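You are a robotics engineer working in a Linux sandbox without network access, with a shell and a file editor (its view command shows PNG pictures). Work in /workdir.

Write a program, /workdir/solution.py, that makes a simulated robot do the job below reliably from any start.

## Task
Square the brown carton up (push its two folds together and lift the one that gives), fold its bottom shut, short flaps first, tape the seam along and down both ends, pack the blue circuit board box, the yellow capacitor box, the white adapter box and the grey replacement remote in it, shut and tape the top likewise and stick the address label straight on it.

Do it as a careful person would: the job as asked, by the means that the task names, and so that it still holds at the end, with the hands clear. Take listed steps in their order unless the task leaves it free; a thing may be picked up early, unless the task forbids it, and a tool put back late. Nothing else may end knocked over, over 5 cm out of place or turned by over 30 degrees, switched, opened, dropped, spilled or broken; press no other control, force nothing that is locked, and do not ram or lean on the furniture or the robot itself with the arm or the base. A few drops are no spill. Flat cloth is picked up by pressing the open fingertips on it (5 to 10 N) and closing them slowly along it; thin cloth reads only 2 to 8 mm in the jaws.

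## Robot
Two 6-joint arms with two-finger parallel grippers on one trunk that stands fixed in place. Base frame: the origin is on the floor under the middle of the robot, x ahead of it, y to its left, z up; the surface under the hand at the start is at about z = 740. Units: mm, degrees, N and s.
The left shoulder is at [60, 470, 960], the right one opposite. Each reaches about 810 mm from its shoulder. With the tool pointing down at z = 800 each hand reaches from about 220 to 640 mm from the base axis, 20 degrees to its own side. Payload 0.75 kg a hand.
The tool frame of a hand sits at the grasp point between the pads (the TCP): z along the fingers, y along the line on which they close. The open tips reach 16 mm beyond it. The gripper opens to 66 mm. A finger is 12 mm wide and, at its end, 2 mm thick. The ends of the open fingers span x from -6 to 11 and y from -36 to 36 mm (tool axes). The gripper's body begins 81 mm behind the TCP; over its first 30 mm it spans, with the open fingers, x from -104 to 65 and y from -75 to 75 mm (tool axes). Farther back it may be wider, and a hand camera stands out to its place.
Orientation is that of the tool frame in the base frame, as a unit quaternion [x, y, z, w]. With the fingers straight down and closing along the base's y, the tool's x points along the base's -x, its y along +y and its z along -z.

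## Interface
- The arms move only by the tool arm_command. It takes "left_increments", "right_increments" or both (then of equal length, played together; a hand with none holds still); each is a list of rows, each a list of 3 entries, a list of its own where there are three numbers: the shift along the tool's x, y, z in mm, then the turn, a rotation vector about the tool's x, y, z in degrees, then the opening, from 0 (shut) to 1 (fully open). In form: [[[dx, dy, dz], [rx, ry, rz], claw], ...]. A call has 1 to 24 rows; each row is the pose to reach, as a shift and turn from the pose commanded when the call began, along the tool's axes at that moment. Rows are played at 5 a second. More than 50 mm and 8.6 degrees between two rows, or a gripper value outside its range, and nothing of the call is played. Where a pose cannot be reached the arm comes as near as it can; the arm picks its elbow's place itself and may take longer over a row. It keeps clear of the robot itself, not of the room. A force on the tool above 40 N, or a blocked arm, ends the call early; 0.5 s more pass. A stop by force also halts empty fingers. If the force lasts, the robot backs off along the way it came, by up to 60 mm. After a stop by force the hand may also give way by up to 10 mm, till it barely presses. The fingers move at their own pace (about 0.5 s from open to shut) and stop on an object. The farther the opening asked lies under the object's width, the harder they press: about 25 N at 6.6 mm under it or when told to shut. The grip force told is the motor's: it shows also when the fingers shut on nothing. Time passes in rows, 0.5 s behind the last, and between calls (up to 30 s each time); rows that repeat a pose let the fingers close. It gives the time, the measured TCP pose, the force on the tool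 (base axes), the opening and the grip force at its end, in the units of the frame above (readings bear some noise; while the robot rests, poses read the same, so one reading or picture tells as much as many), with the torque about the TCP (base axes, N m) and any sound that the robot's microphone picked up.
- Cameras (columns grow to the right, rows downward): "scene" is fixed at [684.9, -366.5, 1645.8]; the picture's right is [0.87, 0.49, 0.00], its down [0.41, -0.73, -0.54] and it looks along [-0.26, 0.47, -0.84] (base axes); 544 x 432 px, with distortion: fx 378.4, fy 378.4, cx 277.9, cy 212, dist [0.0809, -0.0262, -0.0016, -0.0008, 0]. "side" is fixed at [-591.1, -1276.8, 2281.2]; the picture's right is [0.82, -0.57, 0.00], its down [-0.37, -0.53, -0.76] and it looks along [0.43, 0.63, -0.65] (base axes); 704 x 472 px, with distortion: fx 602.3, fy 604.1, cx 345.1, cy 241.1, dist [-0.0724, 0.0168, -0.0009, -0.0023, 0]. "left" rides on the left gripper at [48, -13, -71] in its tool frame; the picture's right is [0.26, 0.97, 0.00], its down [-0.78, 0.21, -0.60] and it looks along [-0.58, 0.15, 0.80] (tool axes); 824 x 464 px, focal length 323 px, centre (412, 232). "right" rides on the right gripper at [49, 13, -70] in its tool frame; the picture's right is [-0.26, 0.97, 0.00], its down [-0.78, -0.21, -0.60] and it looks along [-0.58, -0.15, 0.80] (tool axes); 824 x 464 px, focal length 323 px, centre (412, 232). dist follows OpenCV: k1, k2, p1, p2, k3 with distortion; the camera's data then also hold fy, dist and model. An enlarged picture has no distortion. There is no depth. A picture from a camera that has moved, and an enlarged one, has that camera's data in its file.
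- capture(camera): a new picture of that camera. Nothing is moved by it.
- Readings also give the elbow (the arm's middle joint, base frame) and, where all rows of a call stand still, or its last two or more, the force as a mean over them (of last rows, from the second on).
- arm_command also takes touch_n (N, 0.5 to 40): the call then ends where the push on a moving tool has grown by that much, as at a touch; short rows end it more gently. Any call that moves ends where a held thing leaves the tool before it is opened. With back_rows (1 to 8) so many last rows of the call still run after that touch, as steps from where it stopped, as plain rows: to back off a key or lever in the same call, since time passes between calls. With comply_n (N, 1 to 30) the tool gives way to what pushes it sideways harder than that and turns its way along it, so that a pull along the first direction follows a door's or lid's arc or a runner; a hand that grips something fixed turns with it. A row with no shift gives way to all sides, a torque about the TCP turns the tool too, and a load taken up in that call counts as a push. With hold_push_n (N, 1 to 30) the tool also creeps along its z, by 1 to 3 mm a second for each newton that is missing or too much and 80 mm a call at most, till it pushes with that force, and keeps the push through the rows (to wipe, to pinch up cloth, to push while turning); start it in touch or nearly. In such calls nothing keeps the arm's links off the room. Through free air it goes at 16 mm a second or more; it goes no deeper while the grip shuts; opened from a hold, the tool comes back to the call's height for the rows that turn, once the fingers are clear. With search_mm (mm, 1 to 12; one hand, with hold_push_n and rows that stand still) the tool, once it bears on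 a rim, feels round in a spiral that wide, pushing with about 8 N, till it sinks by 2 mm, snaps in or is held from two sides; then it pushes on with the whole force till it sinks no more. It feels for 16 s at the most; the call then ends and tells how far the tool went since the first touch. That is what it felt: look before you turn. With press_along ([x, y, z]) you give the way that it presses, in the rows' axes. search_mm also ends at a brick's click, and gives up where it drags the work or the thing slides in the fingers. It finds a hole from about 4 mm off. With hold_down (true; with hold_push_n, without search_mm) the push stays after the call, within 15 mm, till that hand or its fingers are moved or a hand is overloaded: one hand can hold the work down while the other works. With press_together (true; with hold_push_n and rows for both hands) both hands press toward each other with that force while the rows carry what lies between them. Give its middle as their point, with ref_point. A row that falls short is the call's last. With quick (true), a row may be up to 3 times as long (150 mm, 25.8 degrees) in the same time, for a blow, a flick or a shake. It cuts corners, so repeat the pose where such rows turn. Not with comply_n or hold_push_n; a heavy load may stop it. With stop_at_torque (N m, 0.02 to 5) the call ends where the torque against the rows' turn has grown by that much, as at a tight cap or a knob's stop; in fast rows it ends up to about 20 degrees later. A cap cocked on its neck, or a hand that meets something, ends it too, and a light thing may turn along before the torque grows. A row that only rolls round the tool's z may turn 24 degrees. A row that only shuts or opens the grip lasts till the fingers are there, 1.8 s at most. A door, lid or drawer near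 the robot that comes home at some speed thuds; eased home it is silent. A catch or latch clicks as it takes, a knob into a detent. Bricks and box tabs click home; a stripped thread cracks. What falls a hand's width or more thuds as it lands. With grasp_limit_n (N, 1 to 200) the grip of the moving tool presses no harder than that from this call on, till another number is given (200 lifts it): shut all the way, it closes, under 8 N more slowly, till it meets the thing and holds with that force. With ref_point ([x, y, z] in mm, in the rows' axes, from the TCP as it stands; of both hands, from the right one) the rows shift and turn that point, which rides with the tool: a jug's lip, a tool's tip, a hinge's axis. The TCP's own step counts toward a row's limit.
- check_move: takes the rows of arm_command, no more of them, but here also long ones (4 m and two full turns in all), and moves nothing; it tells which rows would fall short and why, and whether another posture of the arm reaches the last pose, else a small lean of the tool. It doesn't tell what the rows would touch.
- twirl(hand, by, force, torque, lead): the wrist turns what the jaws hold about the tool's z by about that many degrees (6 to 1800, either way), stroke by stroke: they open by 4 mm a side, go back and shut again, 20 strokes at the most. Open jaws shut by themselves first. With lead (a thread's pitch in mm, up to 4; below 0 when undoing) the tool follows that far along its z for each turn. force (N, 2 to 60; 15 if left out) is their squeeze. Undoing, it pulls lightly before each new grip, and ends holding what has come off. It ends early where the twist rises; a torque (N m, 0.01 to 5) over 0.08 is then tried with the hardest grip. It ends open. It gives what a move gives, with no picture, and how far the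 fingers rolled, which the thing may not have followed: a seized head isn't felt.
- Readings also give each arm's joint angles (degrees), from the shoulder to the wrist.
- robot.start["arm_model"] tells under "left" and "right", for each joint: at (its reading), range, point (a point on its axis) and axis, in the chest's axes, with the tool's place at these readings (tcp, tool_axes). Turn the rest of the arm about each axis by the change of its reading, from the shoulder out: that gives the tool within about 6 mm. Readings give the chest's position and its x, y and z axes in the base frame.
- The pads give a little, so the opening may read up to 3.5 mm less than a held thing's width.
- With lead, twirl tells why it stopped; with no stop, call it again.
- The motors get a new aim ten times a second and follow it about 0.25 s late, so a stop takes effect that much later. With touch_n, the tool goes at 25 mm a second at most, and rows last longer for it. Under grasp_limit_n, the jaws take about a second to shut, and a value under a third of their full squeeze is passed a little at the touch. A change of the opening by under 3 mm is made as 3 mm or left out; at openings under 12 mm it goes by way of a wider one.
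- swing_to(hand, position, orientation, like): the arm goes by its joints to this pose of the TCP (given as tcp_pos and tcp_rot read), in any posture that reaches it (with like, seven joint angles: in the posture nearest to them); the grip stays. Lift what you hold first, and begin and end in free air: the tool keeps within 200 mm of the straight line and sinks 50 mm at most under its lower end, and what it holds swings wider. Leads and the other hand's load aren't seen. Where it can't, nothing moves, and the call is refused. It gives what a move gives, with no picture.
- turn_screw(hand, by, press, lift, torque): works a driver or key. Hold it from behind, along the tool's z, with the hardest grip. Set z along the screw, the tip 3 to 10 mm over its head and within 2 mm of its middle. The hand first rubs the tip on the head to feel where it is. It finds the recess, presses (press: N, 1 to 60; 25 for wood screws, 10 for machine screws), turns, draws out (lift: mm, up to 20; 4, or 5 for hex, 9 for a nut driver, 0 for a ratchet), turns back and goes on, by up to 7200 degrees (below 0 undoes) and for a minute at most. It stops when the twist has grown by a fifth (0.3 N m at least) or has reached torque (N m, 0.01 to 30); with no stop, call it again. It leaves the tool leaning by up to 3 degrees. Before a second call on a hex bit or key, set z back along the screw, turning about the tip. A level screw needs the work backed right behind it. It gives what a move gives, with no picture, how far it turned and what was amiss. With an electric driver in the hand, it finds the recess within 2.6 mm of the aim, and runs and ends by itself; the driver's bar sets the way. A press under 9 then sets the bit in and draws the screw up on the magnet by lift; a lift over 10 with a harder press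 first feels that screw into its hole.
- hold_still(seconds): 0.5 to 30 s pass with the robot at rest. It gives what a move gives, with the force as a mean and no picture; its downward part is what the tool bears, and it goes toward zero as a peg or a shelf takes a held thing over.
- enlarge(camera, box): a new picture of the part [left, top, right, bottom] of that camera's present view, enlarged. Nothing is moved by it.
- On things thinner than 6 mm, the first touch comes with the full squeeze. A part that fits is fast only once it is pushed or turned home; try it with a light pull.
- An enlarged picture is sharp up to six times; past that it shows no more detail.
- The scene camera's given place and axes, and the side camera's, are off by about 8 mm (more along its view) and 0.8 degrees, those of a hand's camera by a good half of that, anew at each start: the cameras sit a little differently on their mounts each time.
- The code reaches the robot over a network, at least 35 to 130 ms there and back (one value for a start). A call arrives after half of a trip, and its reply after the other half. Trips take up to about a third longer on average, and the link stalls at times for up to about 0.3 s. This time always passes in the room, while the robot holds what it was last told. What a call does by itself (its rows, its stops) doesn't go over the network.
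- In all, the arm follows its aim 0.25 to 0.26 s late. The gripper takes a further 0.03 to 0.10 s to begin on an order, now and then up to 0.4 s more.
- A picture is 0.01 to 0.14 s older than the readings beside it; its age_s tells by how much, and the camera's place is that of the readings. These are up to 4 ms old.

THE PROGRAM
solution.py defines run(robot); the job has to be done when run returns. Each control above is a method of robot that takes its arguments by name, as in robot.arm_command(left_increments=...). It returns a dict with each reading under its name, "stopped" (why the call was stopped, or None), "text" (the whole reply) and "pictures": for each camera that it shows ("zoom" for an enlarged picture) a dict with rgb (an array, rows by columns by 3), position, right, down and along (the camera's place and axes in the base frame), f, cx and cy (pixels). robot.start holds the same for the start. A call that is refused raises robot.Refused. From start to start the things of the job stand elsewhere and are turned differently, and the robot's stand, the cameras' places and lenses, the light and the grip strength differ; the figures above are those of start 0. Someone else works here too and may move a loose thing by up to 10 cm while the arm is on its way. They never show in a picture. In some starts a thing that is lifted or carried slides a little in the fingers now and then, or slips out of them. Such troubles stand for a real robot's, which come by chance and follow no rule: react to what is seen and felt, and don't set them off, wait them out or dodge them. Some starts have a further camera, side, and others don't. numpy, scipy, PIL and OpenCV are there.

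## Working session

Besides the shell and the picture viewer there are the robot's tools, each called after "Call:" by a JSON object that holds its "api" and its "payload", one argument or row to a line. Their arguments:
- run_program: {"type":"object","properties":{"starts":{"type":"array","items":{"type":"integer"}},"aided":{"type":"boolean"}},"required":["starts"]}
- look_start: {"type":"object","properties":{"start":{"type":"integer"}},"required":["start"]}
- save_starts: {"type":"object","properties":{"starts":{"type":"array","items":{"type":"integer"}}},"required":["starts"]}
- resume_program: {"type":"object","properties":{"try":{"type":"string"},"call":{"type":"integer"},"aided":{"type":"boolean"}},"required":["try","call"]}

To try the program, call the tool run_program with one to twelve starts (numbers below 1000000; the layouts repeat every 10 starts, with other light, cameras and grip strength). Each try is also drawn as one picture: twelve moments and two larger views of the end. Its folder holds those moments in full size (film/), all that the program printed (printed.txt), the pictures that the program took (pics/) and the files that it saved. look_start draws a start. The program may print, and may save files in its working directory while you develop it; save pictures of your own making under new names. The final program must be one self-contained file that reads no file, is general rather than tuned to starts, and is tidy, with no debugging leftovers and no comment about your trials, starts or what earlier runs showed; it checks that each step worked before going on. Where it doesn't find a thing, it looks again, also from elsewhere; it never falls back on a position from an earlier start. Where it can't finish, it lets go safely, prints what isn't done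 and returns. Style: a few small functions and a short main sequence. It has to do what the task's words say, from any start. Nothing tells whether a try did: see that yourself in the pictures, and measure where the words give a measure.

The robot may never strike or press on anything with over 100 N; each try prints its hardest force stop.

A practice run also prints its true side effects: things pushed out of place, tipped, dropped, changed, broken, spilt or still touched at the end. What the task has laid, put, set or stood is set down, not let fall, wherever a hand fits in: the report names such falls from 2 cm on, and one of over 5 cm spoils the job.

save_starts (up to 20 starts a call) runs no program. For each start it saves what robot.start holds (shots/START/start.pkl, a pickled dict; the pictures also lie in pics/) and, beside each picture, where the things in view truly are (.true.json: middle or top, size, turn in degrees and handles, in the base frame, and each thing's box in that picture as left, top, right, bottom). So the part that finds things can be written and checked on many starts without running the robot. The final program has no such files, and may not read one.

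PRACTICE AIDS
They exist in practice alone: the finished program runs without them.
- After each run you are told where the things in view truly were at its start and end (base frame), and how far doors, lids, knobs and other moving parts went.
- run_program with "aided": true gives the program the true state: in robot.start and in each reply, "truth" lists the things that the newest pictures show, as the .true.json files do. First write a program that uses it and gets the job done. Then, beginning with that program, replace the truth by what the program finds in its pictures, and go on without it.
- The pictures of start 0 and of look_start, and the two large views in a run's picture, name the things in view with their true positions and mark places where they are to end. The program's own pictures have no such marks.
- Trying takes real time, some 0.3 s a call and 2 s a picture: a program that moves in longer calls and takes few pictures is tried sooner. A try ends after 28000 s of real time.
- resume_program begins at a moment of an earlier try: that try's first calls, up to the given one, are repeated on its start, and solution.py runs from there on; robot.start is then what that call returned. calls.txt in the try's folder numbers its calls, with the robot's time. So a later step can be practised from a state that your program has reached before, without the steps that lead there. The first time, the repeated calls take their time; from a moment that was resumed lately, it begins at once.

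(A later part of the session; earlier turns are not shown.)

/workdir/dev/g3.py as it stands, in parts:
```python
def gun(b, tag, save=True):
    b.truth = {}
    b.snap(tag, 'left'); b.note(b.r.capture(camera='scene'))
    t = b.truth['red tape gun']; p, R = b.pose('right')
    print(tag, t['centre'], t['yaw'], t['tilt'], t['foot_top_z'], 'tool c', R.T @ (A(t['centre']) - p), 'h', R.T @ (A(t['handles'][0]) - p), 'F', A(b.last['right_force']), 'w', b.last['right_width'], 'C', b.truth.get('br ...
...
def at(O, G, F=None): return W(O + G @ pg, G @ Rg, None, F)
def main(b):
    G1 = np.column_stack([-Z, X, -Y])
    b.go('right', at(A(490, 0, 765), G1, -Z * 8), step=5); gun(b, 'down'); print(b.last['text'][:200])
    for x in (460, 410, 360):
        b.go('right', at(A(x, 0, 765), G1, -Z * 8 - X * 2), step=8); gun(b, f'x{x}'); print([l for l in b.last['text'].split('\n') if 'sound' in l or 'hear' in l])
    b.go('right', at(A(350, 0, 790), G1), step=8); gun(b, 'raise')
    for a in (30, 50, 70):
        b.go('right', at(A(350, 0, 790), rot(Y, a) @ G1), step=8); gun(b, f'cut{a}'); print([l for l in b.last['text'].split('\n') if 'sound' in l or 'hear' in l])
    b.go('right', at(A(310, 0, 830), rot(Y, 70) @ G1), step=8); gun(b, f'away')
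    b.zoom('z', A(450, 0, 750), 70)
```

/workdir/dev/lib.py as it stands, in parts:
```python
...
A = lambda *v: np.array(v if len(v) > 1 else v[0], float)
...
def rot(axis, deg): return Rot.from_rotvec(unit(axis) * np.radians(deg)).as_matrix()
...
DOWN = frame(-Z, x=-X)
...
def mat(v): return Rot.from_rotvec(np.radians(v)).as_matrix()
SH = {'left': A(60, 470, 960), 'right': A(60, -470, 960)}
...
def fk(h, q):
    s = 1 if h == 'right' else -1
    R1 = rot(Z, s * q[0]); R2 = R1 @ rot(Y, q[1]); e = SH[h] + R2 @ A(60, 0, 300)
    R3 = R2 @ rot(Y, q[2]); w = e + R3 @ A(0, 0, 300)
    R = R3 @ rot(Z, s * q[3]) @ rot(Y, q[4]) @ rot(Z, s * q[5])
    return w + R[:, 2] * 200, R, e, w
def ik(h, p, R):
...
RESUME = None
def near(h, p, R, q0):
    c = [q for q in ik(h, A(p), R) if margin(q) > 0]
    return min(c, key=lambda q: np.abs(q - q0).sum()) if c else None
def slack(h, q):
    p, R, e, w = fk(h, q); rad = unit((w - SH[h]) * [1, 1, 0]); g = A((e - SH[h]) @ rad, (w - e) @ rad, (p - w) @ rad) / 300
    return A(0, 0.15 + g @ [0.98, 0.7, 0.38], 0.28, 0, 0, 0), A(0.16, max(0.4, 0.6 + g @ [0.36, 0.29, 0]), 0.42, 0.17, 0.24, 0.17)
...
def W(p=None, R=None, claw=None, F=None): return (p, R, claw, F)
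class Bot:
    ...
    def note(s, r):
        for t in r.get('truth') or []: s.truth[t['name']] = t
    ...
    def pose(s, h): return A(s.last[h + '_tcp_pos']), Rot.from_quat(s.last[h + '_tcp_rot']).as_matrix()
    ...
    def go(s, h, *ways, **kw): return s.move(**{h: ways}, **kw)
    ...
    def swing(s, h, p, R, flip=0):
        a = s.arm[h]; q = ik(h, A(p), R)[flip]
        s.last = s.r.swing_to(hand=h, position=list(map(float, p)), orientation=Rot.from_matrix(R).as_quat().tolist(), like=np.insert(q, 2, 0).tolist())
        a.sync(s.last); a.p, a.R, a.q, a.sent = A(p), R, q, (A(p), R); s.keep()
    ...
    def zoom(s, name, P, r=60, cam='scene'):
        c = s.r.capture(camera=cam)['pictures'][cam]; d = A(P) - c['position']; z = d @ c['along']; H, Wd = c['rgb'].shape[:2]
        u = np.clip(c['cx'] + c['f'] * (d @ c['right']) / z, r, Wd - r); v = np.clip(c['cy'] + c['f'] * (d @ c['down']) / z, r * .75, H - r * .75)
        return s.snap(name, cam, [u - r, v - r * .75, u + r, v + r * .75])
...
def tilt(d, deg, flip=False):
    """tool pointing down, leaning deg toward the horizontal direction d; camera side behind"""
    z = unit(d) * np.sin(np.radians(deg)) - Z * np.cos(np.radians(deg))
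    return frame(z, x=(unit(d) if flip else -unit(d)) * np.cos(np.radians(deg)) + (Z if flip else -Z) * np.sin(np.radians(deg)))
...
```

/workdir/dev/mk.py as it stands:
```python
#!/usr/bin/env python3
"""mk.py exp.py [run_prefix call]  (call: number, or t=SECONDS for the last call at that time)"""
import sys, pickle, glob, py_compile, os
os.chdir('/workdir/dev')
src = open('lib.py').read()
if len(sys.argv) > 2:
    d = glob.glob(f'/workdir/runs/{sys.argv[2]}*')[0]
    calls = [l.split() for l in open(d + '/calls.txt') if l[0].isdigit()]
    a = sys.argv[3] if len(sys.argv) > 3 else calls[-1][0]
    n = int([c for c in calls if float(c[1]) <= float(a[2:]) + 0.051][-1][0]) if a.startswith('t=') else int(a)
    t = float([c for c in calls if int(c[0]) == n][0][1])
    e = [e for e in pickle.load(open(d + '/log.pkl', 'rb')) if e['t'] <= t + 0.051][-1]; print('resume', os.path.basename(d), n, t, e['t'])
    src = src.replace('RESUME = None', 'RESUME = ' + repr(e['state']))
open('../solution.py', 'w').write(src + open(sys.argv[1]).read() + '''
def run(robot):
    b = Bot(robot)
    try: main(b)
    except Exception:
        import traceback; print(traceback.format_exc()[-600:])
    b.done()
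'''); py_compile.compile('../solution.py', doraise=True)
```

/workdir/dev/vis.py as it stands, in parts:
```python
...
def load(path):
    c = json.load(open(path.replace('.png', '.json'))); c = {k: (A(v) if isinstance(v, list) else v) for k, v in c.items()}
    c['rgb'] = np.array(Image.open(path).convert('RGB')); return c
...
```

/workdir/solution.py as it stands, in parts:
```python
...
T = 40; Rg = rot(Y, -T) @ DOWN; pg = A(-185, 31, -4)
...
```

View /tmp/m.png

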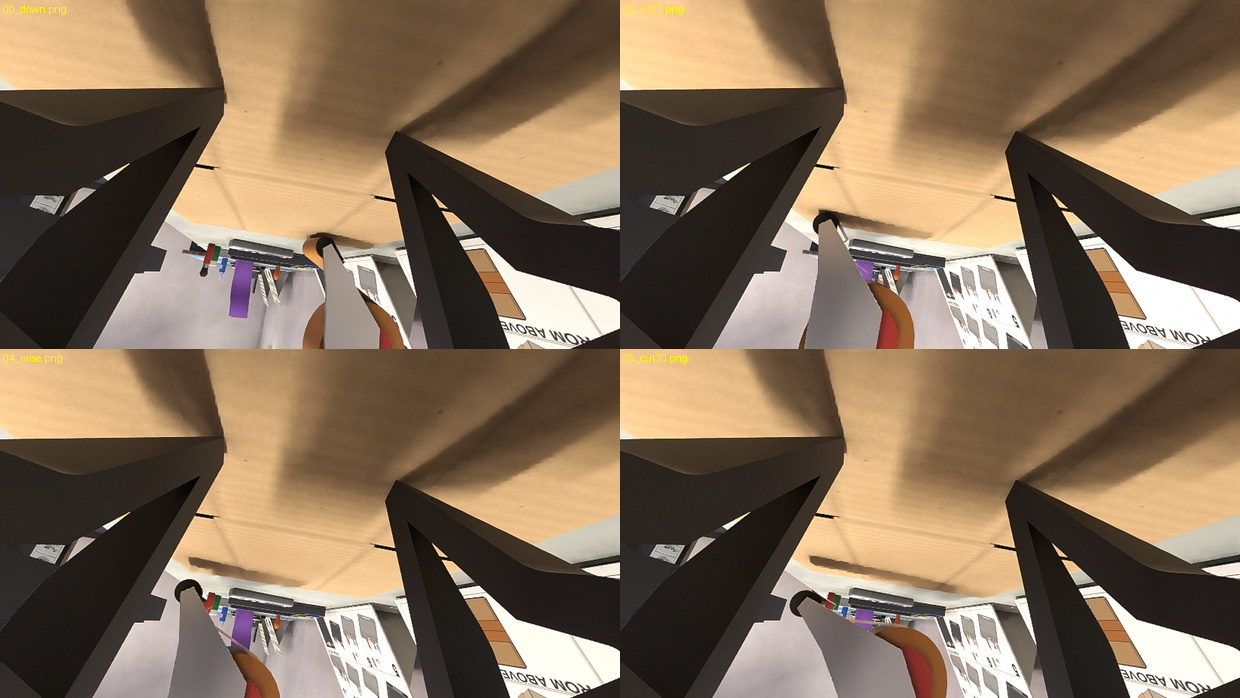

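```bash
cd /workdir/runs/018_start3; python3 - <<'E'
from PIL import Image
import glob
M=Image.new('RGB',(1260,900))
for i,f in enumerate(['00_down.png','01_x460.png','03_x360.png','04_raise.png','05_cut30.png']):
    M.paste(Image.open(f).crop((210,270,510,413)).rotate(180).resize((630,300),Image.LANCZOS),(i%2*630,i//2*300))
f=sorted(glob.glob('pics/*scene.png'))[-1]
M.paste(Image.open(f).crop((190,180,400,280)).resize((630,300),Image.LANCZOS),(630,600))
M.save('/tmp/m.png')
E
```

```text
(no output)
```

View /tmp/m.png

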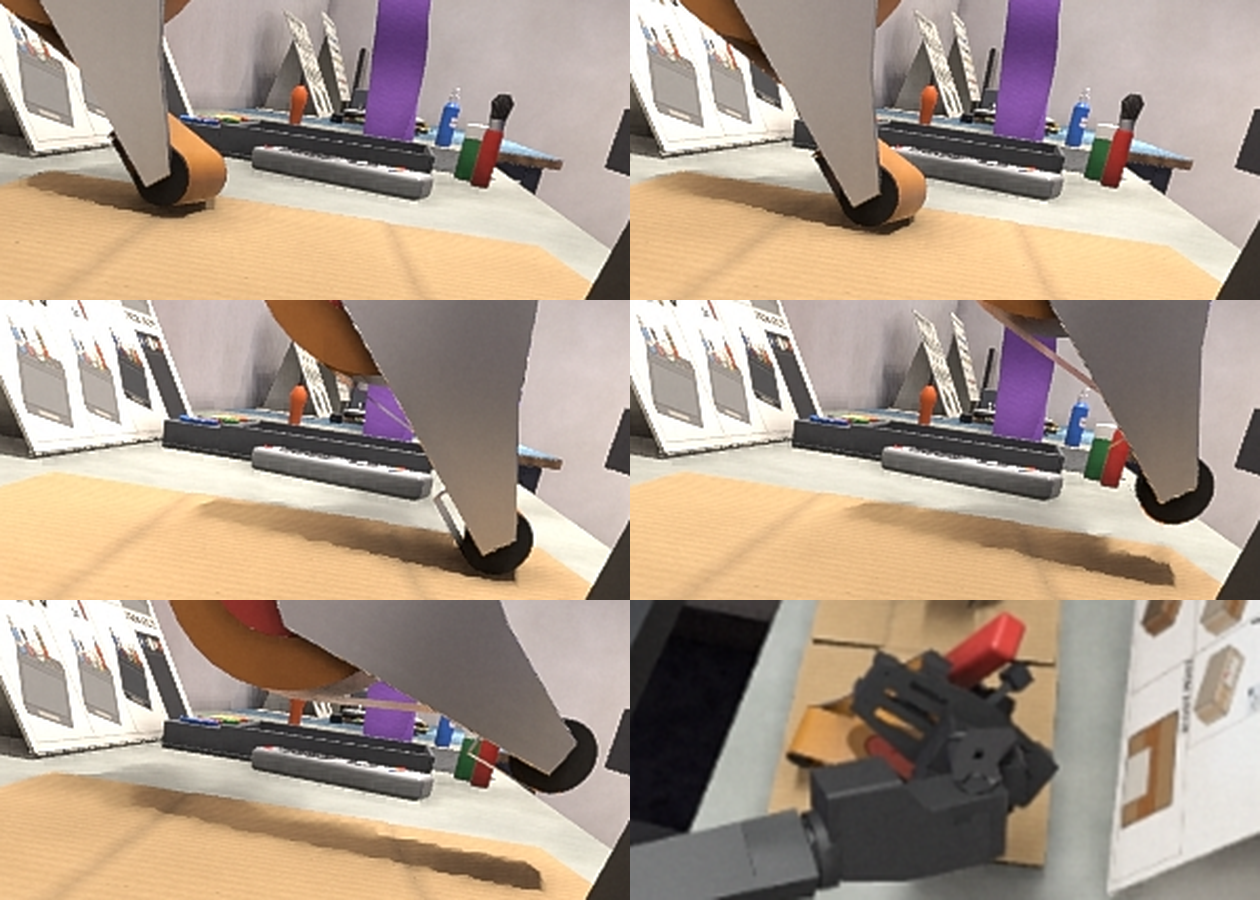

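```bash
cd /workdir/dev; python3 - <<'E'
s=open('g3.py').read()
s=s[:s.index('def main')]+'''def main(b):
    G1 = np.column_stack([-Z, X, -Y])
    b.go('right', at(A(430, 0, 810), G1), step=15)
    b.zoom('n0', A(430, 0, 820), 60, 'left')
    b.go('right', at(A(430, 0, 810), rot(Y, -60) @ G1), step=15); b.zoom('n1', A(430, 0, 820), 60, 'left')
    b.go('right', at(A(430, 0, 830), rot(Z, -50) @ rot(Y, -30) @ G1), step=15); b.zoom('n2', A(430, 0, 830), 60, 'left')
    for be, f in ((30, 15), (60, 15)):
        G = rot(Y, -be) @ G1
        b.go('right', at(A(490, 0, 800), G), step=15)
        b.go('right', at(A(490, 0, 765), G, -Z * f), step=5); b.go('right', W(), W(), W(), W(), W()); gun(b, 'down'); b.zoom('d', A(490, 0, 765), 60, 'left')
        b.go('right', at(A(430, 0, 765), G, -Z * f), step=4); gun(b, 'mid')
        b.go('right', at(A(420, 0, 790), G), step=4); b.zoom('u', A(440, 0, 765), 60, 'left')
'''
open('g4.py','w').write(s)
E
./mk.py g4.py 017 13
```

```text
resume 017_start3 13 19.9 19.5
```

Call:
{"api": "resume_program", "payload": {
  "try": "017_start3",
  "call": 13,
  "aided": true
}}

```text
start 3: the program ran to its end; ended at 51 s after 35 calls; force stops 1, the hardest at 40 N; side effects: so carton left is still touched; so gun is still touched; picture: runs/019_start3/film.png
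truly, at the start (base frame, mm): brown carton middle [421.0, 206.0, 742.0], turned -83.0 degrees; blue circuit board box middle [353.0, 543.0, 753.0], turned 30.0 degrees; brown carton inside top [376.0, 201.0, 818.0], turned -83.0 degrees; yellow capacitor box middle [340.0, 414.0, 755.0], turned -103.0 degrees; white adapter box middle [496.0, 416.0, 757.0], turned -49.0 degrees; grey replacement remote middle [451.0, -303.0, 749.0], turned -15.0 degrees; address label middle [614.0, 496.0, 815.0], turned -73.0 degrees; brown carton back bottom flap middle [350.0, 47.0, 751.0], turned to 0.0 degrees (shut 90.0, open 0.0); brown carton back wall middle [438.0, 58.0, 751.0], turned to 178.0 degrees (shut 90.0, open 0.0); brown carton right wall middle [442.0, 23.0, 744.0], turned to 2.0 degrees (shut 90.0, open 0.0); brown carton front bottom flap middle [332.0, 196.0, 742.0], turned to 0.0 degrees (shut 90.0, open 0.0); brown carton left bottom flap middle [332.0, 231.0, 748.0], turned to 0.0 degrees (shut 90.0, open 0.0); red tape gun middle [466.0, -152.0, 769.0], turned 0.0 degrees; brown carton back top flap middle [526.0, 68.0, 751.0], turned to 0.0 degrees (shut 90.0, open 0.0); brown carton left wall middle [417.0, 241.0, 748.0], turned to 2.0 degrees (shut 90.0, open 0.0); brown carton front top flap middle [509.0, 217.0, 742.0], turned to 0.0 degrees (shut 90.0, open 0.0)
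truly, at the end (base frame, mm): blue circuit board box middle [353.0, 543.0, 753.0], turned 30.0 degrees; brown carton inside top [383.0, 196.0, 818.0], turned -84.0 degrees; yellow capacitor box middle [340.0, 414.0, 755.0], turned -103.0 degrees; white adapter box middle [496.0, 416.0, 757.0], turned -49.0 degrees; grey replacement remote middle [451.0, -303.0, 749.0], turned -15.0 degrees; address label middle [614.0, 496.0, 815.0], turned -73.0 degrees; brown carton left wall middle [423.0, 236.0, 748.0], turned to 2.0 degrees (shut 90.0, open 0.0); red tape gun middle [395.0, -106.0, 860.0], turned 5.0 degrees; brown carton left bottom flap middle [339.0, 227.0, 748.0], turned to 0.0 degrees (shut 90.0, open 0.0); brown carton left top flap middle [508.0, 246.0, 748.0], turned to 0.0 degrees (shut 90.0, open 0.0); brown carton front bottom flap middle [339.0, 192.0, 742.0], turned to 0.0 degrees (shut 90.0, open 0.0); brown carton front top flap middle [515.0, 211.0, 742.0], turned to 0.2 degrees (shut 90.0, open 0.0); brown carton right bottom flap middle [363.0, 8.0, 744.0], turned to -0.0 degrees (shut 90.0, open 0.0); brown carton back wall middle [443.0, 52.0, 751.0], turned to 178.0 degrees (shut 90.0, open 0.0); brown carton back bottom flap middle [355.0, 43.0, 751.0], turned to 0.0 degrees (shut 90.0, open 0.0); brown carton right wall middle [447.0, 17.0, 744.0], turned to 2.0 degrees (shut 90.0, open 0.0)
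truly, parts that move: brown carton back bottom flap turns from 90 (shut) to 0 (open) degrees: 0 at the start, 0 to 0 on the way, 0 at the end; brown carton back wall turns from 90 (shut) to 0 (open) degrees: 178 at the start, 178 to 178 on the way, 178 at the end; brown carton right wall turns from 90 (shut) to 0 (open) degrees: 2 at the start, 2 to 2 on the way, 2 at the end; brown carton front bottom flap turns from 90 (shut) to 0 (open) degrees: 0 at the start, 0 to 0 on the way, 0 at the end; brown carton left bottom flap turns from 90 (shut) to 0 (open) degrees: 0 at the start, 0 to 0 on the way, 0 at the end; brown carton back top flap turns from 90 (shut) to 0 (open) degrees: 0 at the start, 0 to 0.5 on the way, 0.5 at the end; brown carton left wall turns from 90 (shut) to 0 (open) degrees: 2 at the start, 2 to 2 on the way, 2 at the end; brown carton front top flap turns from 90 (shut) to 0 (open) degrees: 0 at the start, 0 to 0.2 on the way, 0.2 at the end
STOP 21.2 stopped in row 4 (right hand): the force on the tool passed its limit at 40 N (the readings are from after the stop); the commanded pose is now the me
JUMP right [ 53.6  20.8 104.2  94.    9.3  39.4] [ 56.2  19.5 108.1 137.7   7.9  -6.3]
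JUMP right [ 58.9  18.5 111.7 173.8  11.  -44.2] [ 61.7  17.9 115.   10.7 -16.3 117.2]
JUMP right [ 55.6  21.1  92.7 157.4 -10.9 -11.9] [ 52.7  21.   93.6  17.2   9.7 124.1]
down [492.0, 22.0, 893.0] 20.0 71 [742.0, 1044.0] tool c [-52.2  29.4   6.8] h [ 29.6   7.2 -34.7] F [-0.7 -0.2  4.9] w 22.5 C None []
mid [449.0, -45.0, 870.0] -8.0 54 [729.0, 1011.0] tool c [-56.3  23.  -10.1] h [ 37.9  12.3 -19.5] F [ 9.8  7.6 -6.1] w 21.9 C None []
JUMP right [ 54.4  15.6 105.7  73.4  11.1  62.6] [ 55.9  16.1 108.7 115.6   7.4  16.7]
JUMP right [ 55.9  16.1 108.7 115.6   7.4  16.7] [ 57.5  17.1 111.3 163.8  10.2 -35.2]
JUMP right [ 57.5  17.1 111.3 163.8  10.2 -35.2] [ 58.9  18.5 113.6   2.7 -16.7 122.4]
down [459.0, -60.0, 833.0] 4.0 64 [732.0, 934.0] tool c [-64.3  15.8 -12.9] h [ 30.3   5.6 -17.3] F [-3.9 -2.2  1.2] w 21.9 C None []
mid [417.0, -100.0, 829.0] 5.0 65 [732.0, 925.0] tool c [-62.9  15.6 -12.4] h [ 31.4   1.8 -16.2] F [ 6.4  3.9 -5.6] w 21.9 C None []
```

```bash
cd /workdir/runs/019_start3; ls *.png; python3 - <<'E'
from PIL import Image
import glob
M=Image.new('RGB',(1260,630))
for i,f in enumerate(sorted(glob.glob('*_n?.png')+glob.glob('*_d.png')+glob.glob('*_u.png'))[:6]):
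    M.paste(Image.open(f).rotate(180).resize((420,315),Image.LANCZOS),(i%3*420,i//3*315))
M.save('/tmp/m.png')
E
```

```text
00_n0.png
01_n1.png
02_n2.png
03_down.png
04_d.png
05_mid.png
06_u.png
07_down.png
08_d.png
09_mid.png
10_u.png
film.png
```

View /tmp/m.png

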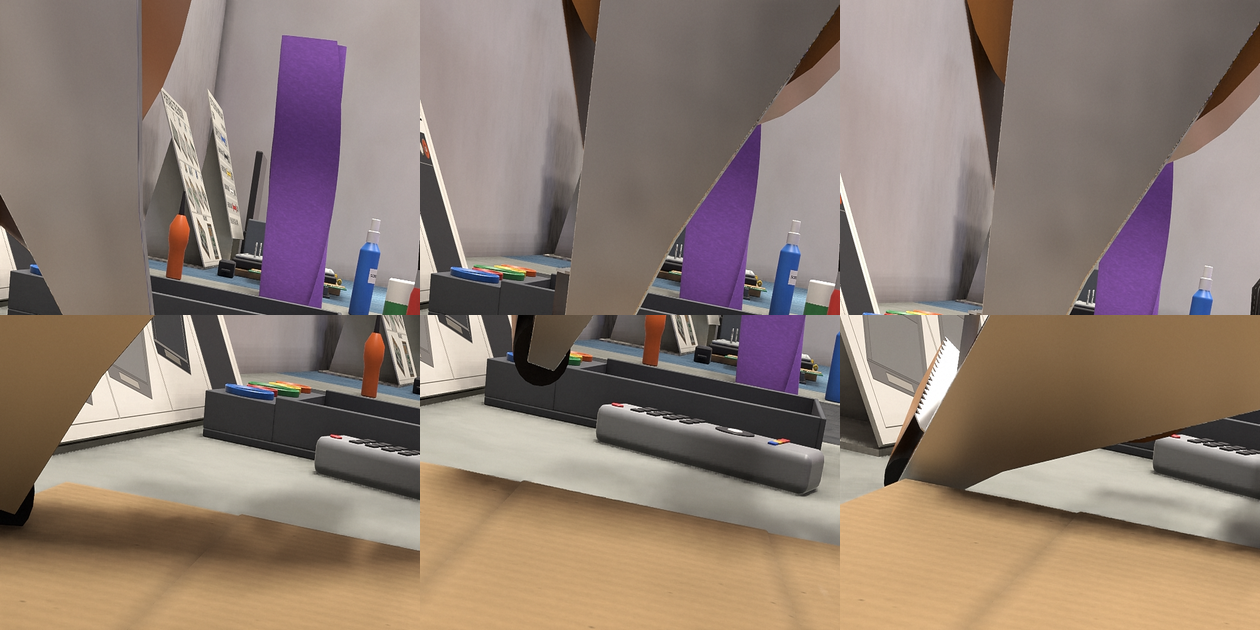

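```bash
cd /workdir/dev; cat > dry.py <<'E'
#!/usr/bin/env python3
"""dry.py [start]: run ../solution.py on an ideal fake robot; prints reach / singularity trouble"""
import sys, os, pickle, json, glob, io, contextlib
os.makedirs('/tmp/dry', exist_ok=True); os.chdir('/tmp/dry')
S = {}; exec(open('/workdir/solution.py').read(), S); globals().update({k: v for k, v in S.items() if k[0] != '_'})
n = sys.argv[1] if len(sys.argv) > 1 else '3'
class Fake:
    Refused = Exception
    def __init__(s):
        s.start = pickle.load(open(f'/workdir/shots/{n}/start.pkl', 'rb')); T = {}
        for f in glob.glob(f'/workdir/shots/{n}/pics/*.true.json'):
            for t in json.load(open(f))['things']: T[t['name']] = t
        s.start['truth'] = list(T.values()); s.r = dict(s.start); s.k = 0
        s.q = {h: A(s.r[h + '_joint angles'])[[0, 1, 3, 4, 5, 6]] for h in SH}
        s.P = {h: (A(s.r[h + '_tcp_pos']), Rot.from_quat(s.r[h + '_tcp_rot']).as_matrix()) for h in SH}
        if RESUME:
            st = pickle.loads(RESUME); s.q = {h: st[h]['q'] for h in SH}; s.P = {h: st[h]['sent'] for h in SH}
    def out(s):
        for h in SH:
            q = s.q[h] + slack(h, s.q[h])[0]; p, R = fk(h, q)[:2]
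            s.r.update({h + '_tcp_pos': p, h + '_tcp_rot': Rot.from_matrix(R).as_quat(), h + '_joint angles': np.insert(q, 2, 0)})
        s.r['stopped'] = None; s.r['text'] = ''; s.r['pictures'] = {**s.start['pictures'], 'zoom': s.start['pictures']['scene']}; return dict(s.r)
    def arm_command(s, **kw):
        s.k += 1
        for h in SH:
            rows = kw.get(h + '_increments')
            if not rows: continue
            p0, R0 = s.P[h]; D = []; Q = []
            for d, v, c in rows:
                s.P[h] = (p0 + R0 @ A(d), R0 @ mat(A(v))); q = near(h, *s.P[h], s.q[h])
                if q is None: print('  !! unreachable', h, s.P[h][0]); continue
                s.q[h] = q; Q.append(q); D.append(np.linalg.norm(fk(h, q)[3] - SH[h]))
            Q = A(Q)
            if max(D) > 575 or np.abs(Q[:, 4]).min() < 15 or min(map(margin, Q)) < 6:
                print(f'  !! call {s.k} {h} to {s.P[h][0]} reach {max(D):.0f} j5min {np.abs(Q[:, 4]).min():.0f} margin {min(map(margin, Q)):.0f} q {Q[-1].round()}')
        s.r['time_s'] = round(s.r['time_s'] + len(rows or [1]) * .2 + .6, 1); return s.out()
    def swing_to(s, hand, position, orientation, like):
        s.k += 1; s.P[hand] = (A(position), Rot.from_quat(orientation).as_matrix()); s.q[hand] = A(like)[[0, 1, 3, 4, 5, 6]]; return s.out()
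    def capture(s, **kw): return s.out()
    enlarge = hold_still = capture
buf = io.StringIO()
with contextlib.redirect_stdout(buf): f = Fake(); S['run'](f)
L = buf.getvalue().split('\n'); bad = [i for i, l in enumerate(L) if any(k in l for k in ('!!', 'JUMP', 'Error', 'Exception', 'line '))]
print('\n'.join(L[i][:220] for i in bad[:25])); print('dry done', f.k, 'calls', f.r['time_s'], 's')
E
chmod +x dry.py; cat > s1.py <<'E'
exec(open('/workdir/dev/lib.py').read())
pg = A(-185, 31, -4)
def score(poses):
    best=None
    for f in (0,1):
        Q=[]
        for p,R in poses:
            s=ik('right',p,R)
            if not s: return None
            Q.append(s[f])
        Q=A(Q); D=max(np.linalg.norm(fk('right',q)[3]-SH['right']) for q in Q)
        r=(D,np.abs(Q[:,4]).min(),min(map(margin,Q)),np.abs(np.diff(Q,axis=0)).max(),f)
        if r[3]<60 and (best is None or r[2]>best[2]): best=r
    return best
Rg = rot(Y, -42) @ DOWN
for y in (-150,-100,-50):
  for az in range(0,181,15):
    G1=rot(Z,az-90)@np.column_stack([-Z, X, -Y]); d=-G1[:,1]
    poses=[(A(430,y,765)+d*s+G@pg,G@Rg) for s,be in [(-40,0),(-40,15),(-40,30),(-40,45),(-40,60),(40,60),(40,45),(40,30),(40,15),(40,0),(40,-15),(40,-30),(40,-45),(40,-60)] for G in [rot(G1[:,2],be)@G1]]
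    r=score(poses)
    if r and r[0]<600: print(y,az,A(r))
E
python3 s1.py
```

```text
(no output)
```

```bash
cd /workdir/dev; python3 - <<'E'
s=open('s1.py').read()
s=s[:s.index('for y in')]+'''
for y in (-150,-80):
  for az in range(-30,211,15):
    G1=rot(Z,az-90)@np.column_stack([-Z, X, -Y]); d=-G1[:,1]
    o=[]
    for be in (-60,-40,-20,0,20,40,60):
        G=rot(G1[:,2],be)@G1; s=ik('right',A(430,y,765)+G@pg,G@Rg)
        o.append(f"{np.linalg.norm(fk('right',s[0])[3]-SH['right']):4.0f}/{s[0][3]:4.0f}/{s[0][4]:3.0f}/{s[0][5]:4.0f}" if s else ' '*18)
    print(y,f'{az:4d}',' '.join(o))
'''
open('s1.py','w').write(s)
E
python3 s1.py
```

```text
-150  -30  182/-134/ 73/  70  236/-104/ 47/  16  338/ -67/ 52/ -38  449/ -52/ 71/ -71  554/ -49/ 94/ -97                                      
-150  -15  183/-177/ 75/  67  221/-143/ 35/  30  311/ -79/ 35/ -43  415/ -57/ 57/ -77  515/ -52/ 80/-100  604/ -58/106/-131                   
-150    0  236/ 148/ 65/  70  245/ 166/ 30/  56  304/ -96/ 17/ -44  387/ -61/ 42/ -86  473/ -57/ 65/-103  554/ -59/ 86/-121                   
-150   15  312/ 120/ 60/  84  297/ 123/ 34/  81  319/ 144/  4/  61  369/ -62/ 26/ -98  432/ -62/ 51/-107  498/ -64/ 71/-118  559/ -70/ 87/-132
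-150   30  396/  98/ 62/ 100  364/  95/ 43/  98  352/  84/ 19/ 106  363/ -42/ 11/-131  395/ -68/ 36/-112  438/ -73/ 57/-114  487/ -78/ 74/-122
-150   45  478/  82/ 70/ 114  434/  78/ 54/ 108  396/  72/ 35/ 107  371/  42/ 12/ 131  365/ -72/ 20/-119  379/ -86/ 43/-109  411/ -91/ 63/-111
-150   60  556/  72/ 83/ 127  503/  66/ 68/ 115  446/  63/ 49/ 106  391/  59/ 27/ 102  347/ -42/  3/-163  326/-108/ 30/ -98  333/-110/ 56/ -98
-150   75                     567/  60/ 83/ 122  497/  57/ 64/ 105  420/  59/ 41/  91  345/  75/ 16/  66  285/-153/ 20/ -69  261/-137/ 53/ -83
-150   90                                        546/  52/ 78/ 105  455/  55/ 56/  84  358/  72/ 33/  56  267/ 140/ 23/ -20  207/-173/ 55/ -69
-150  105                                        590/  50/ 95/ 106  492/  52/ 70/  79  384/  65/ 49/  49  277/ 102/ 38/  -1  192/ 145/ 58/ -58
-150  120                                                           529/  48/ 84/  74  420/  58/ 64/  44  312/  81/ 55/   3  226/ 107/ 64/ -48
-150  135                                                           563/  45/ 98/  70  461/  52/ 78/  39  362/  66/ 70/   3  290/  81/ 73/ -40
-150  150                                                           593/  43/113/  68  502/  46/ 92/  34  420/  56/ 84/   1  366/  64/ 84/ -34
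-150  165                                                                              543/  41/106/  29  480/  47/ 98/  -0  443/  53/ 98/ -30
-150  180                                                                              579/  37/121/  25  537/  41/113/  -2  518/  46/113/ -27
-150  195                                                                                                 590/  38/131/  -2  587/  44/132/ -21
-150  210                                                                                                                                     
-80  -30  240/-121/ 67/  60  296/ -92/ 50/   8  396/ -62/ 58/ -41  507/ -49/ 79/ -74                                                         
-80  -15  222/-159/ 67/  65  270/-124/ 37/  18  365/ -72/ 42/ -46  472/ -53/ 64/ -80  575/ -51/ 90/-107                                      
-80    0  254/ 165/ 61/  69  279/-170/ 27/  42  351/ -82/ 24/ -52  442/ -57/ 49/ -88  534/ -53/ 73/-109                                      
-80   15  320/ 133/ 56/  82  319/ 139/ 27/  75  357/ -92/  6/ -57  420/ -58/ 33/ -99  492/ -57/ 58/-112  563/ -61/ 79/-128                   
-80   30  401/ 107/ 57/  99  380/ 103/ 36/  99  383/  77/ 12/ 120  409/ -47/ 19/-122  453/ -61/ 42/-117  504/ -67/ 62/-123  555/ -74/ 79/-134
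-80   45  485/  87/ 65/ 116  449/  81/ 48/ 112  422/  69/ 28/ 116  412/   9/ 12/ 170  420/ -63/ 26/-125  444/ -78/ 47/-118  479/ -85/ 65/-122
-80   60  566/  74/ 78/ 132  519/  68/ 63/ 120  470/  62/ 44/ 114  428/  48/ 22/ 119  398/ -50/ 10/-150  388/ -95/ 32/-110  402/-102/ 55/-108
-80   75                     586/  60/ 81/ 130  522/  56/ 60/ 113  453/  54/ 37/ 102  390/  55/ 11/  92  343/-130/ 19/ -88  328/-128/ 49/ -92
-80   90                                        572/  52/ 77/ 114  486/  53/ 52/  93  397/  68/ 27/  67  317/ 157/ 17/ -31  269/-162/ 48/ -74
-80  105                                                           523/  51/ 67/  87  418/  64/ 44/  58  317/ 110/ 30/   0  240/ 159/ 52/ -59
-80  120                                                           560/  48/ 83/  83  451/  59/ 60/  51  341/  86/ 47/   7  255/ 121/ 58/ -47
-80  135                                                           596/  47/101/  82  489/  54/ 75/  46  386/  71/ 63/   8  306/  92/ 67/ -37
-80  150                                                                              531/  49/ 90/  42  441/  60/ 79/   7  376/  72/ 79/ -30
-80  165                                                                              573/  45/107/  39  500/  52/ 95/   6  454/  59/ 93/ -25
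-80  180                                                                                                 560/  47/112/   6  531/  52/109/ -20
-80  195                                                                                                                    603/  56/133/  -6
-80  210                                                                                                                                     
```

```bash
cd /workdir/dev; cat > g2.py <<'E'
def gun(b, tag, save=True):
    b.truth = {}
    b.note(b.r.capture(camera='left')); b.note(b.r.capture(camera='scene'))
    t = b.truth['red tape gun']; p, R = b.pose('right')
    print(tag, t['centre'], t['yaw'], t['tilt'], t['foot_top_z'], 'tool c', R.T @ (A(t['centre']) - p), 'F', A(b.last['right_force']), 'w', b.last['right_width'], [v for n, v in b.truth.items() if 'tape' in n and 'gun' not in n])
T = 42; Rg = rot(Y, -T) @ DOWN; pg = A(-185, 31, -4)
def at(O, G, F=None): return W(O + G @ pg, G @ Rg, None, F)
def GG(az, be): return rot(Z, az - 90) @ np.column_stack([-Z, X, -Y]) @ rot(Z, be)
def main(b):
    b.st('s', ('scene', 'right'), False); t = b.truth['red tape gun']
    G = rot(Z, t['yaw']); O = A(t['centre']) - G @ A(-141.5, 50.5, 0)
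    p, R = at(O, G)[:2]
    b.swing('right', p - R[:, 2] * 100, R); b.go('right', W(p - R[:, 2] * 50, claw=0.8))
    b.go('right', W(p), step=15); b.go('right', W(claw=0)); b.R.load = Z * 5
    b.go('right', W(p + Z * 80), step=8)
    b.swing('right', *at(A(450, -120, 850), GG(120, 25))[:2]); gun(b, 'up')
    RL = tilt(-Y, 30); b.swing('left', A(420, 260, 860), RL); b.go('left', W(A(420, 230, 765), RL, 1, -Z * 10))
    b.go('left', W(A(420, 100, 765), RL, 1, -Z * 10 - Y * 5), step=15); b.st('drag', save=False)
    b.zoom('n', A(450, -120, 850), 60, 'left')
    d = -GG(120, 0)[:, 1]
    for be, f in ((20, 20), (45, 12), (65, 12)):
        G = GG(120, be); s = A(470, -60, 765)
        b.go('right', at(s + Z * 40, G), step=15)
        b.go('right', at(s, G, -Z * f), step=5); b.go('right', W(), W(), W(), W(), W()); gun(b, 'down'); b.zoom('d', s, 60, 'left')
        b.go('right', at(s + d * 70, G, -Z * f), step=4); gun(b, 'mid')
        b.go('right', at(s + d * 80 + Z * 25, G), step=4); b.zoom('u', s + d * 50, 60, 'left')
E
./mk.py g2.py; ./dry.py 3
```

```text
dry done 24 calls 42.2 s
```

Call:
{"api": "run_program", "payload": {
  "starts": [3],
  "aided": true
}}

```text
start 3: the program ran to its end; ended at 56 s after 55 calls; force stops 0; side effects: so carton left is still touched; so gun is still touched; picture: runs/020_start3/film.png
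truly, at the start (base frame, mm): brown carton middle [421.0, 206.0, 742.0], turned -83.0 degrees; blue circuit board box middle [353.0, 543.0, 753.0], turned 30.0 degrees; brown carton inside top [376.0, 201.0, 818.0], turned -83.0 degrees; yellow capacitor box middle [340.0, 414.0, 755.0], turned -103.0 degrees; white adapter box middle [496.0, 416.0, 757.0], turned -49.0 degrees; grey replacement remote middle [451.0, -303.0, 749.0], turned -15.0 degrees; address label middle [614.0, 496.0, 815.0], turned -73.0 degrees; brown carton back bottom flap middle [350.0, 47.0, 751.0], turned to 0.0 degrees (shut 90.0, open 0.0); brown carton back wall middle [438.0, 58.0, 751.0], turned to 178.0 degrees (shut 90.0, open 0.0); brown carton right wall middle [442.0, 23.0, 744.0], turned to 2.0 degrees (shut 90.0, open 0.0); brown carton front bottom flap middle [332.0, 196.0, 742.0], turned to 0.0 degrees (shut 90.0, open 0.0); brown carton left bottom flap middle [332.0, 231.0, 748.0], turned to 0.0 degrees (shut 90.0, open 0.0); red tape gun middle [466.0, -152.0, 769.0], turned 0.0 degrees; brown carton back top flap middle [526.0, 68.0, 751.0], turned to 0.0 degrees (shut 90.0, open 0.0); brown carton left wall middle [417.0, 241.0, 748.0], turned to 2.0 degrees (shut 90.0, open 0.0); brown carton front top flap middle [509.0, 217.0, 742.0], turned to 0.0 degrees (shut 90.0, open 0.0)
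truly, at the end (base frame, mm): blue circuit board box middle [353.0, 543.0, 753.0], turned 30.0 degrees; brown carton inside top [382.0, 63.0, 818.0], turned -85.0 degrees; yellow capacitor box middle [340.0, 414.0, 755.0], turned -103.0 degrees; white adapter box middle [496.0, 416.0, 757.0], turned -49.0 degrees; grey replacement remote middle [399.0, -298.0, 749.0], turned -11.0 degrees; address label middle [614.0, 496.0, 815.0], turned -73.0 degrees; brown carton left wall middle [423.0, 102.0, 748.0], turned to 2.0 degrees (shut 90.0, open 0.0); red tape gun middle [327.0, -197.0, 890.0], turned -14.0 degrees; brown carton left bottom flap middle [339.0, 94.0, 748.0], turned to 0.0 degrees (shut 90.0, open 0.0); brown carton left top flap middle [508.0, 110.0, 748.0], turned to 0.0 degrees (shut 90.0, open 0.0); brown carton front bottom flap middle [338.0, 59.0, 742.0], turned to 0.1 degrees (shut 90.0, open 0.0); brown carton front top flap middle [515.0, 75.0, 742.0], turned to 0.2 degrees (shut 90.0, open 0.0); brown carton right bottom flap middle [359.0, -125.0, 744.0], turned to -0.0 degrees (shut 90.0, open 0.0); brown carton back wall middle [440.0, -82.0, 751.0], turned to 178.0 degrees (shut 90.0, open 0.0); brown carton back bottom flap middle [352.0, -91.0, 751.0], turned to 0.0 degrees (shut 90.0, open 0.0); brown carton back top flap middle [529.0, -74.0, 751.0], turned to 0.0 degrees (shut 90.0, open 0.0)
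truly, parts that move: brown carton back bottom flap turns from 90 (shut) to 0 (open) degrees: 0 at the start, 0 to 0 on the way, 0 at the end; brown carton back wall turns from 90 (shut) to 0 (open) degrees: 178 at the start, 178 to 178 on the way, 178 at the end; brown carton right wall turns from 90 (shut) to 0 (open) degrees: 2 at the start, 2 to 2 on the way, 2 at the end; brown carton front bottom flap turns from 90 (shut) to 0 (open) degrees: 0 at the start, 0 to 0.1 on the way, 0.1 at the end; brown carton left bottom flap turns from 90 (shut) to 0 (open) degrees: 0 at the start, 0 to 0 on the way, 0 at the end; brown carton back top flap turns from 90 (shut) to 0 (open) degrees: 0 at the start, 0 to 0 on the way, 0 at the end; brown carton left wall turns from 90 (shut) to 0 (open) degrees: 2 at the start, 2 to 2 on the way, 2 at the end; brown carton front top flap turns from 90 (shut) to 0 (open) degrees: 0 at the start, 0 to 0.2 on the way, 0.2 at the end
s C[421, 206, 742] y-83 t0 bbf=0 btf=0 bw=178 fbf=0 ftf=0 lbf=0 lw=2 rw=2
up [450.0, -150.0, 987.0] -11.0 76 [819.0, 1154.0] tool c [-49.8  25.    5.4] F [-6.7 -2.9 -6.1] w 21.6 []
drag C[426, 70, 742] y-85 t0 bbf=0 btf=0 bw=178 fbf=0 ftf=0 lbf=0 ltf=0 lw=2
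down [481.0, -94.0, 904.0] -34.0 63 [743.0, 1065.0] tool c [-50.6  24.1  -4.6] F [1.5 1.4 5.2] w 21.6 []
mid [421.0, -133.0, 899.0] -39.0 59 [742.0, 1056.0] tool c [-51.8  23.8  -6.9] F [10.2  5.5 -4.2] w 21.6 []
down [430.0, -137.0, 892.0] -20.0 66 [743.0, 1041.0] tool c [-62.   20.2 -11.2] F [-0.1 -0.2  1. ] w 21.6 []
mid [368.0, -172.0, 888.0] -21.0 65 [739.0, 1038.0] tool c [-62.4  18.6  -9.5] F [ 7.5  4.1 -8.8] w 21.6 []
down [395.0, -158.0, 863.0] -12.0 73 [745.0, 981.0] tool c [-65.5  14.  -11.7] F [-3.6 -3.2  4.1] w 21.6 []
mid [332.0, -196.0, 855.0] -15.0 72 [732.0, 978.0] tool c [-64.4  12.4 -12.5] F [  4.8   2.5 -10.8] w 21.6 []
```

```bash
cd /workdir/runs/020_start3; python3 - <<'E'
from PIL import Image
import glob
M=Image.new('RGB',(1280,480))
for i,f in enumerate(sorted(glob.glob('*_n.png')+glob.glob('*_d.png')+glob.glob('*_u.png'))[:8]):
    M.paste(Image.open(f).rotate(180).resize((320,240),Image.LANCZOS),(i%4*320,i//4*240))
M.save('/tmp/m.png')
E
```

```text
(no output)
```

View /tmp/m.png

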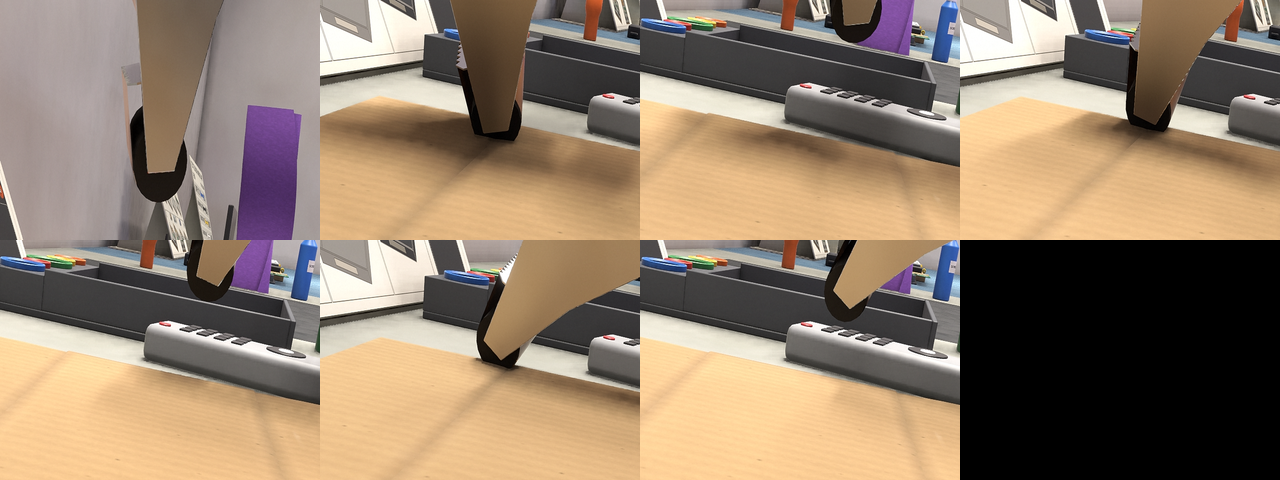

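```bash
cd /workdir/dev; python3 - <<'E'
s=open('g2.py').read()
s=s.replace("    b.swing('right', *at(A(450, -120, 850), GG(120, 25))[:2]); gun(b, 'up')\n","""    G = GG(90, 0) @ rot(Y, -15); b.go('right', at(A(420, -140, 820), G), step=15, turn=4); gun(b, 'up0')
    b.go('right', at(A(450, -120, 830), GG(120, 25)), step=15, turn=4); gun(b, 'up')
""")
s=s[:s.index("    for be, f in")]+'''    for be, f in ((20, 10), (45, 10), (10, 20)):
        G = GG(120, be); s = A(470, -60, 765) - Y * 30 * (be < 15)
        b.go('right', at(s + Z * 40, G), step=15); gun(b, 'pre')
        G = rot(d, -(b.truth['red tape gun']['tilt'] - 90.5)) @ G
        b.go('right', at(s + Z * 20, G), step=15); gun(b, 'lev')
        b.go('right', at(s, G, -Z * f), step=5); b.go('right', W(), W(), W(), W(), W()); gun(b, 'down'); b.zoom('d', s, 60, 'left')
        b.go('right', at(s + d * 70, G, -Z * f), step=4); gun(b, 'mid')
        b.go('right', at(s + d * 80 + Z * 25, G), step=4); b.zoom('u', s + d * 50, 60, 'left')
'''
s=s.replace("rot(d, -(b","rot(d, (b")
open('g2.py','w').write(s)
E
python3 - <<'E'
exec(open('/workdir/dev/lib.py').read())
G=rot(Z, 30) @ np.column_stack([-Z, X, -Y]); d=-G[:,1]
print(np.degrees(np.arccos((rot(d,3)@G)[2,2])), np.degrees(np.arccos((G@rot(Y,-15))[2,2])))
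E
./mk.py g2.py; ./dry.py 3
```

```text
87.00000000000001 75.0
  File "<string>", line 191, in run
  File "<string>", line 184, in main
  File "<string>", line 110, in go
  File "<string>", line 92, in move
  File "<string>", line 61, in order
Exception: UNREACHABLE right [ 502.9 -185.3  851.2] z=[-0.3  0.9  0.4] [array([ 12. ,  70.9,  66.8, 101.9, 107.9,  34.9]), array([  12. ,   70.9,   66.8,  -78.1, -107.9, -145.1])]
dry done 12 calls 18.8 s
```

```bash
cd /workdir/dev; sed -i "s/rot(d, (b.truth\['red tape gun'\]\['tilt'\] - 90.5))/rot(d, np.clip(b.truth['red tape gun']['tilt'] - 90.5, -8, 8))/" g2.py; ./mk.py g2.py; ./dry.py 3
cat > zm.py <<'E'
import sys, glob
from PIL import Image, ImageDraw
# zm.py run cols width pattern...   (hand pictures are turned upright when flag r given as first pattern)
d = glob.glob(f'/workdir/runs/{sys.argv[1]}*')[0]; cols, w = int(sys.argv[2]), int(sys.argv[3]); pats = sys.argv[4:]; r = pats[0] == 'r'
fs = sorted(set(sum([glob.glob(f'{d}/{p}') for p in pats[r:]], [])))
ims = [Image.open(f).convert('RGB') for f in fs]; ims = [im.rotate(180 * r).resize((w, im.height * w // im.width), Image.LANCZOS) for im in ims]
rows = [ims[i:i + cols] for i in range(0, len(ims), cols)]; M = Image.new('RGB', (w * min(cols, len(ims)), sum(max(i.height for i in r) for r in rows))); D = ImageDraw.Draw(M); y = 0; k = 0
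for row in rows:
    for j, im in enumerate(row): M.paste(im, (j * w, y)); D.text((j * w + 3, y + 3), fs[k].split('/')[-1], fill=(255, 255, 0)); k += 1
    y += max(i.height for i in row)
M.save('/tmp/m.png')
E
```

```text
dry done 29 calls 54.6 s
```

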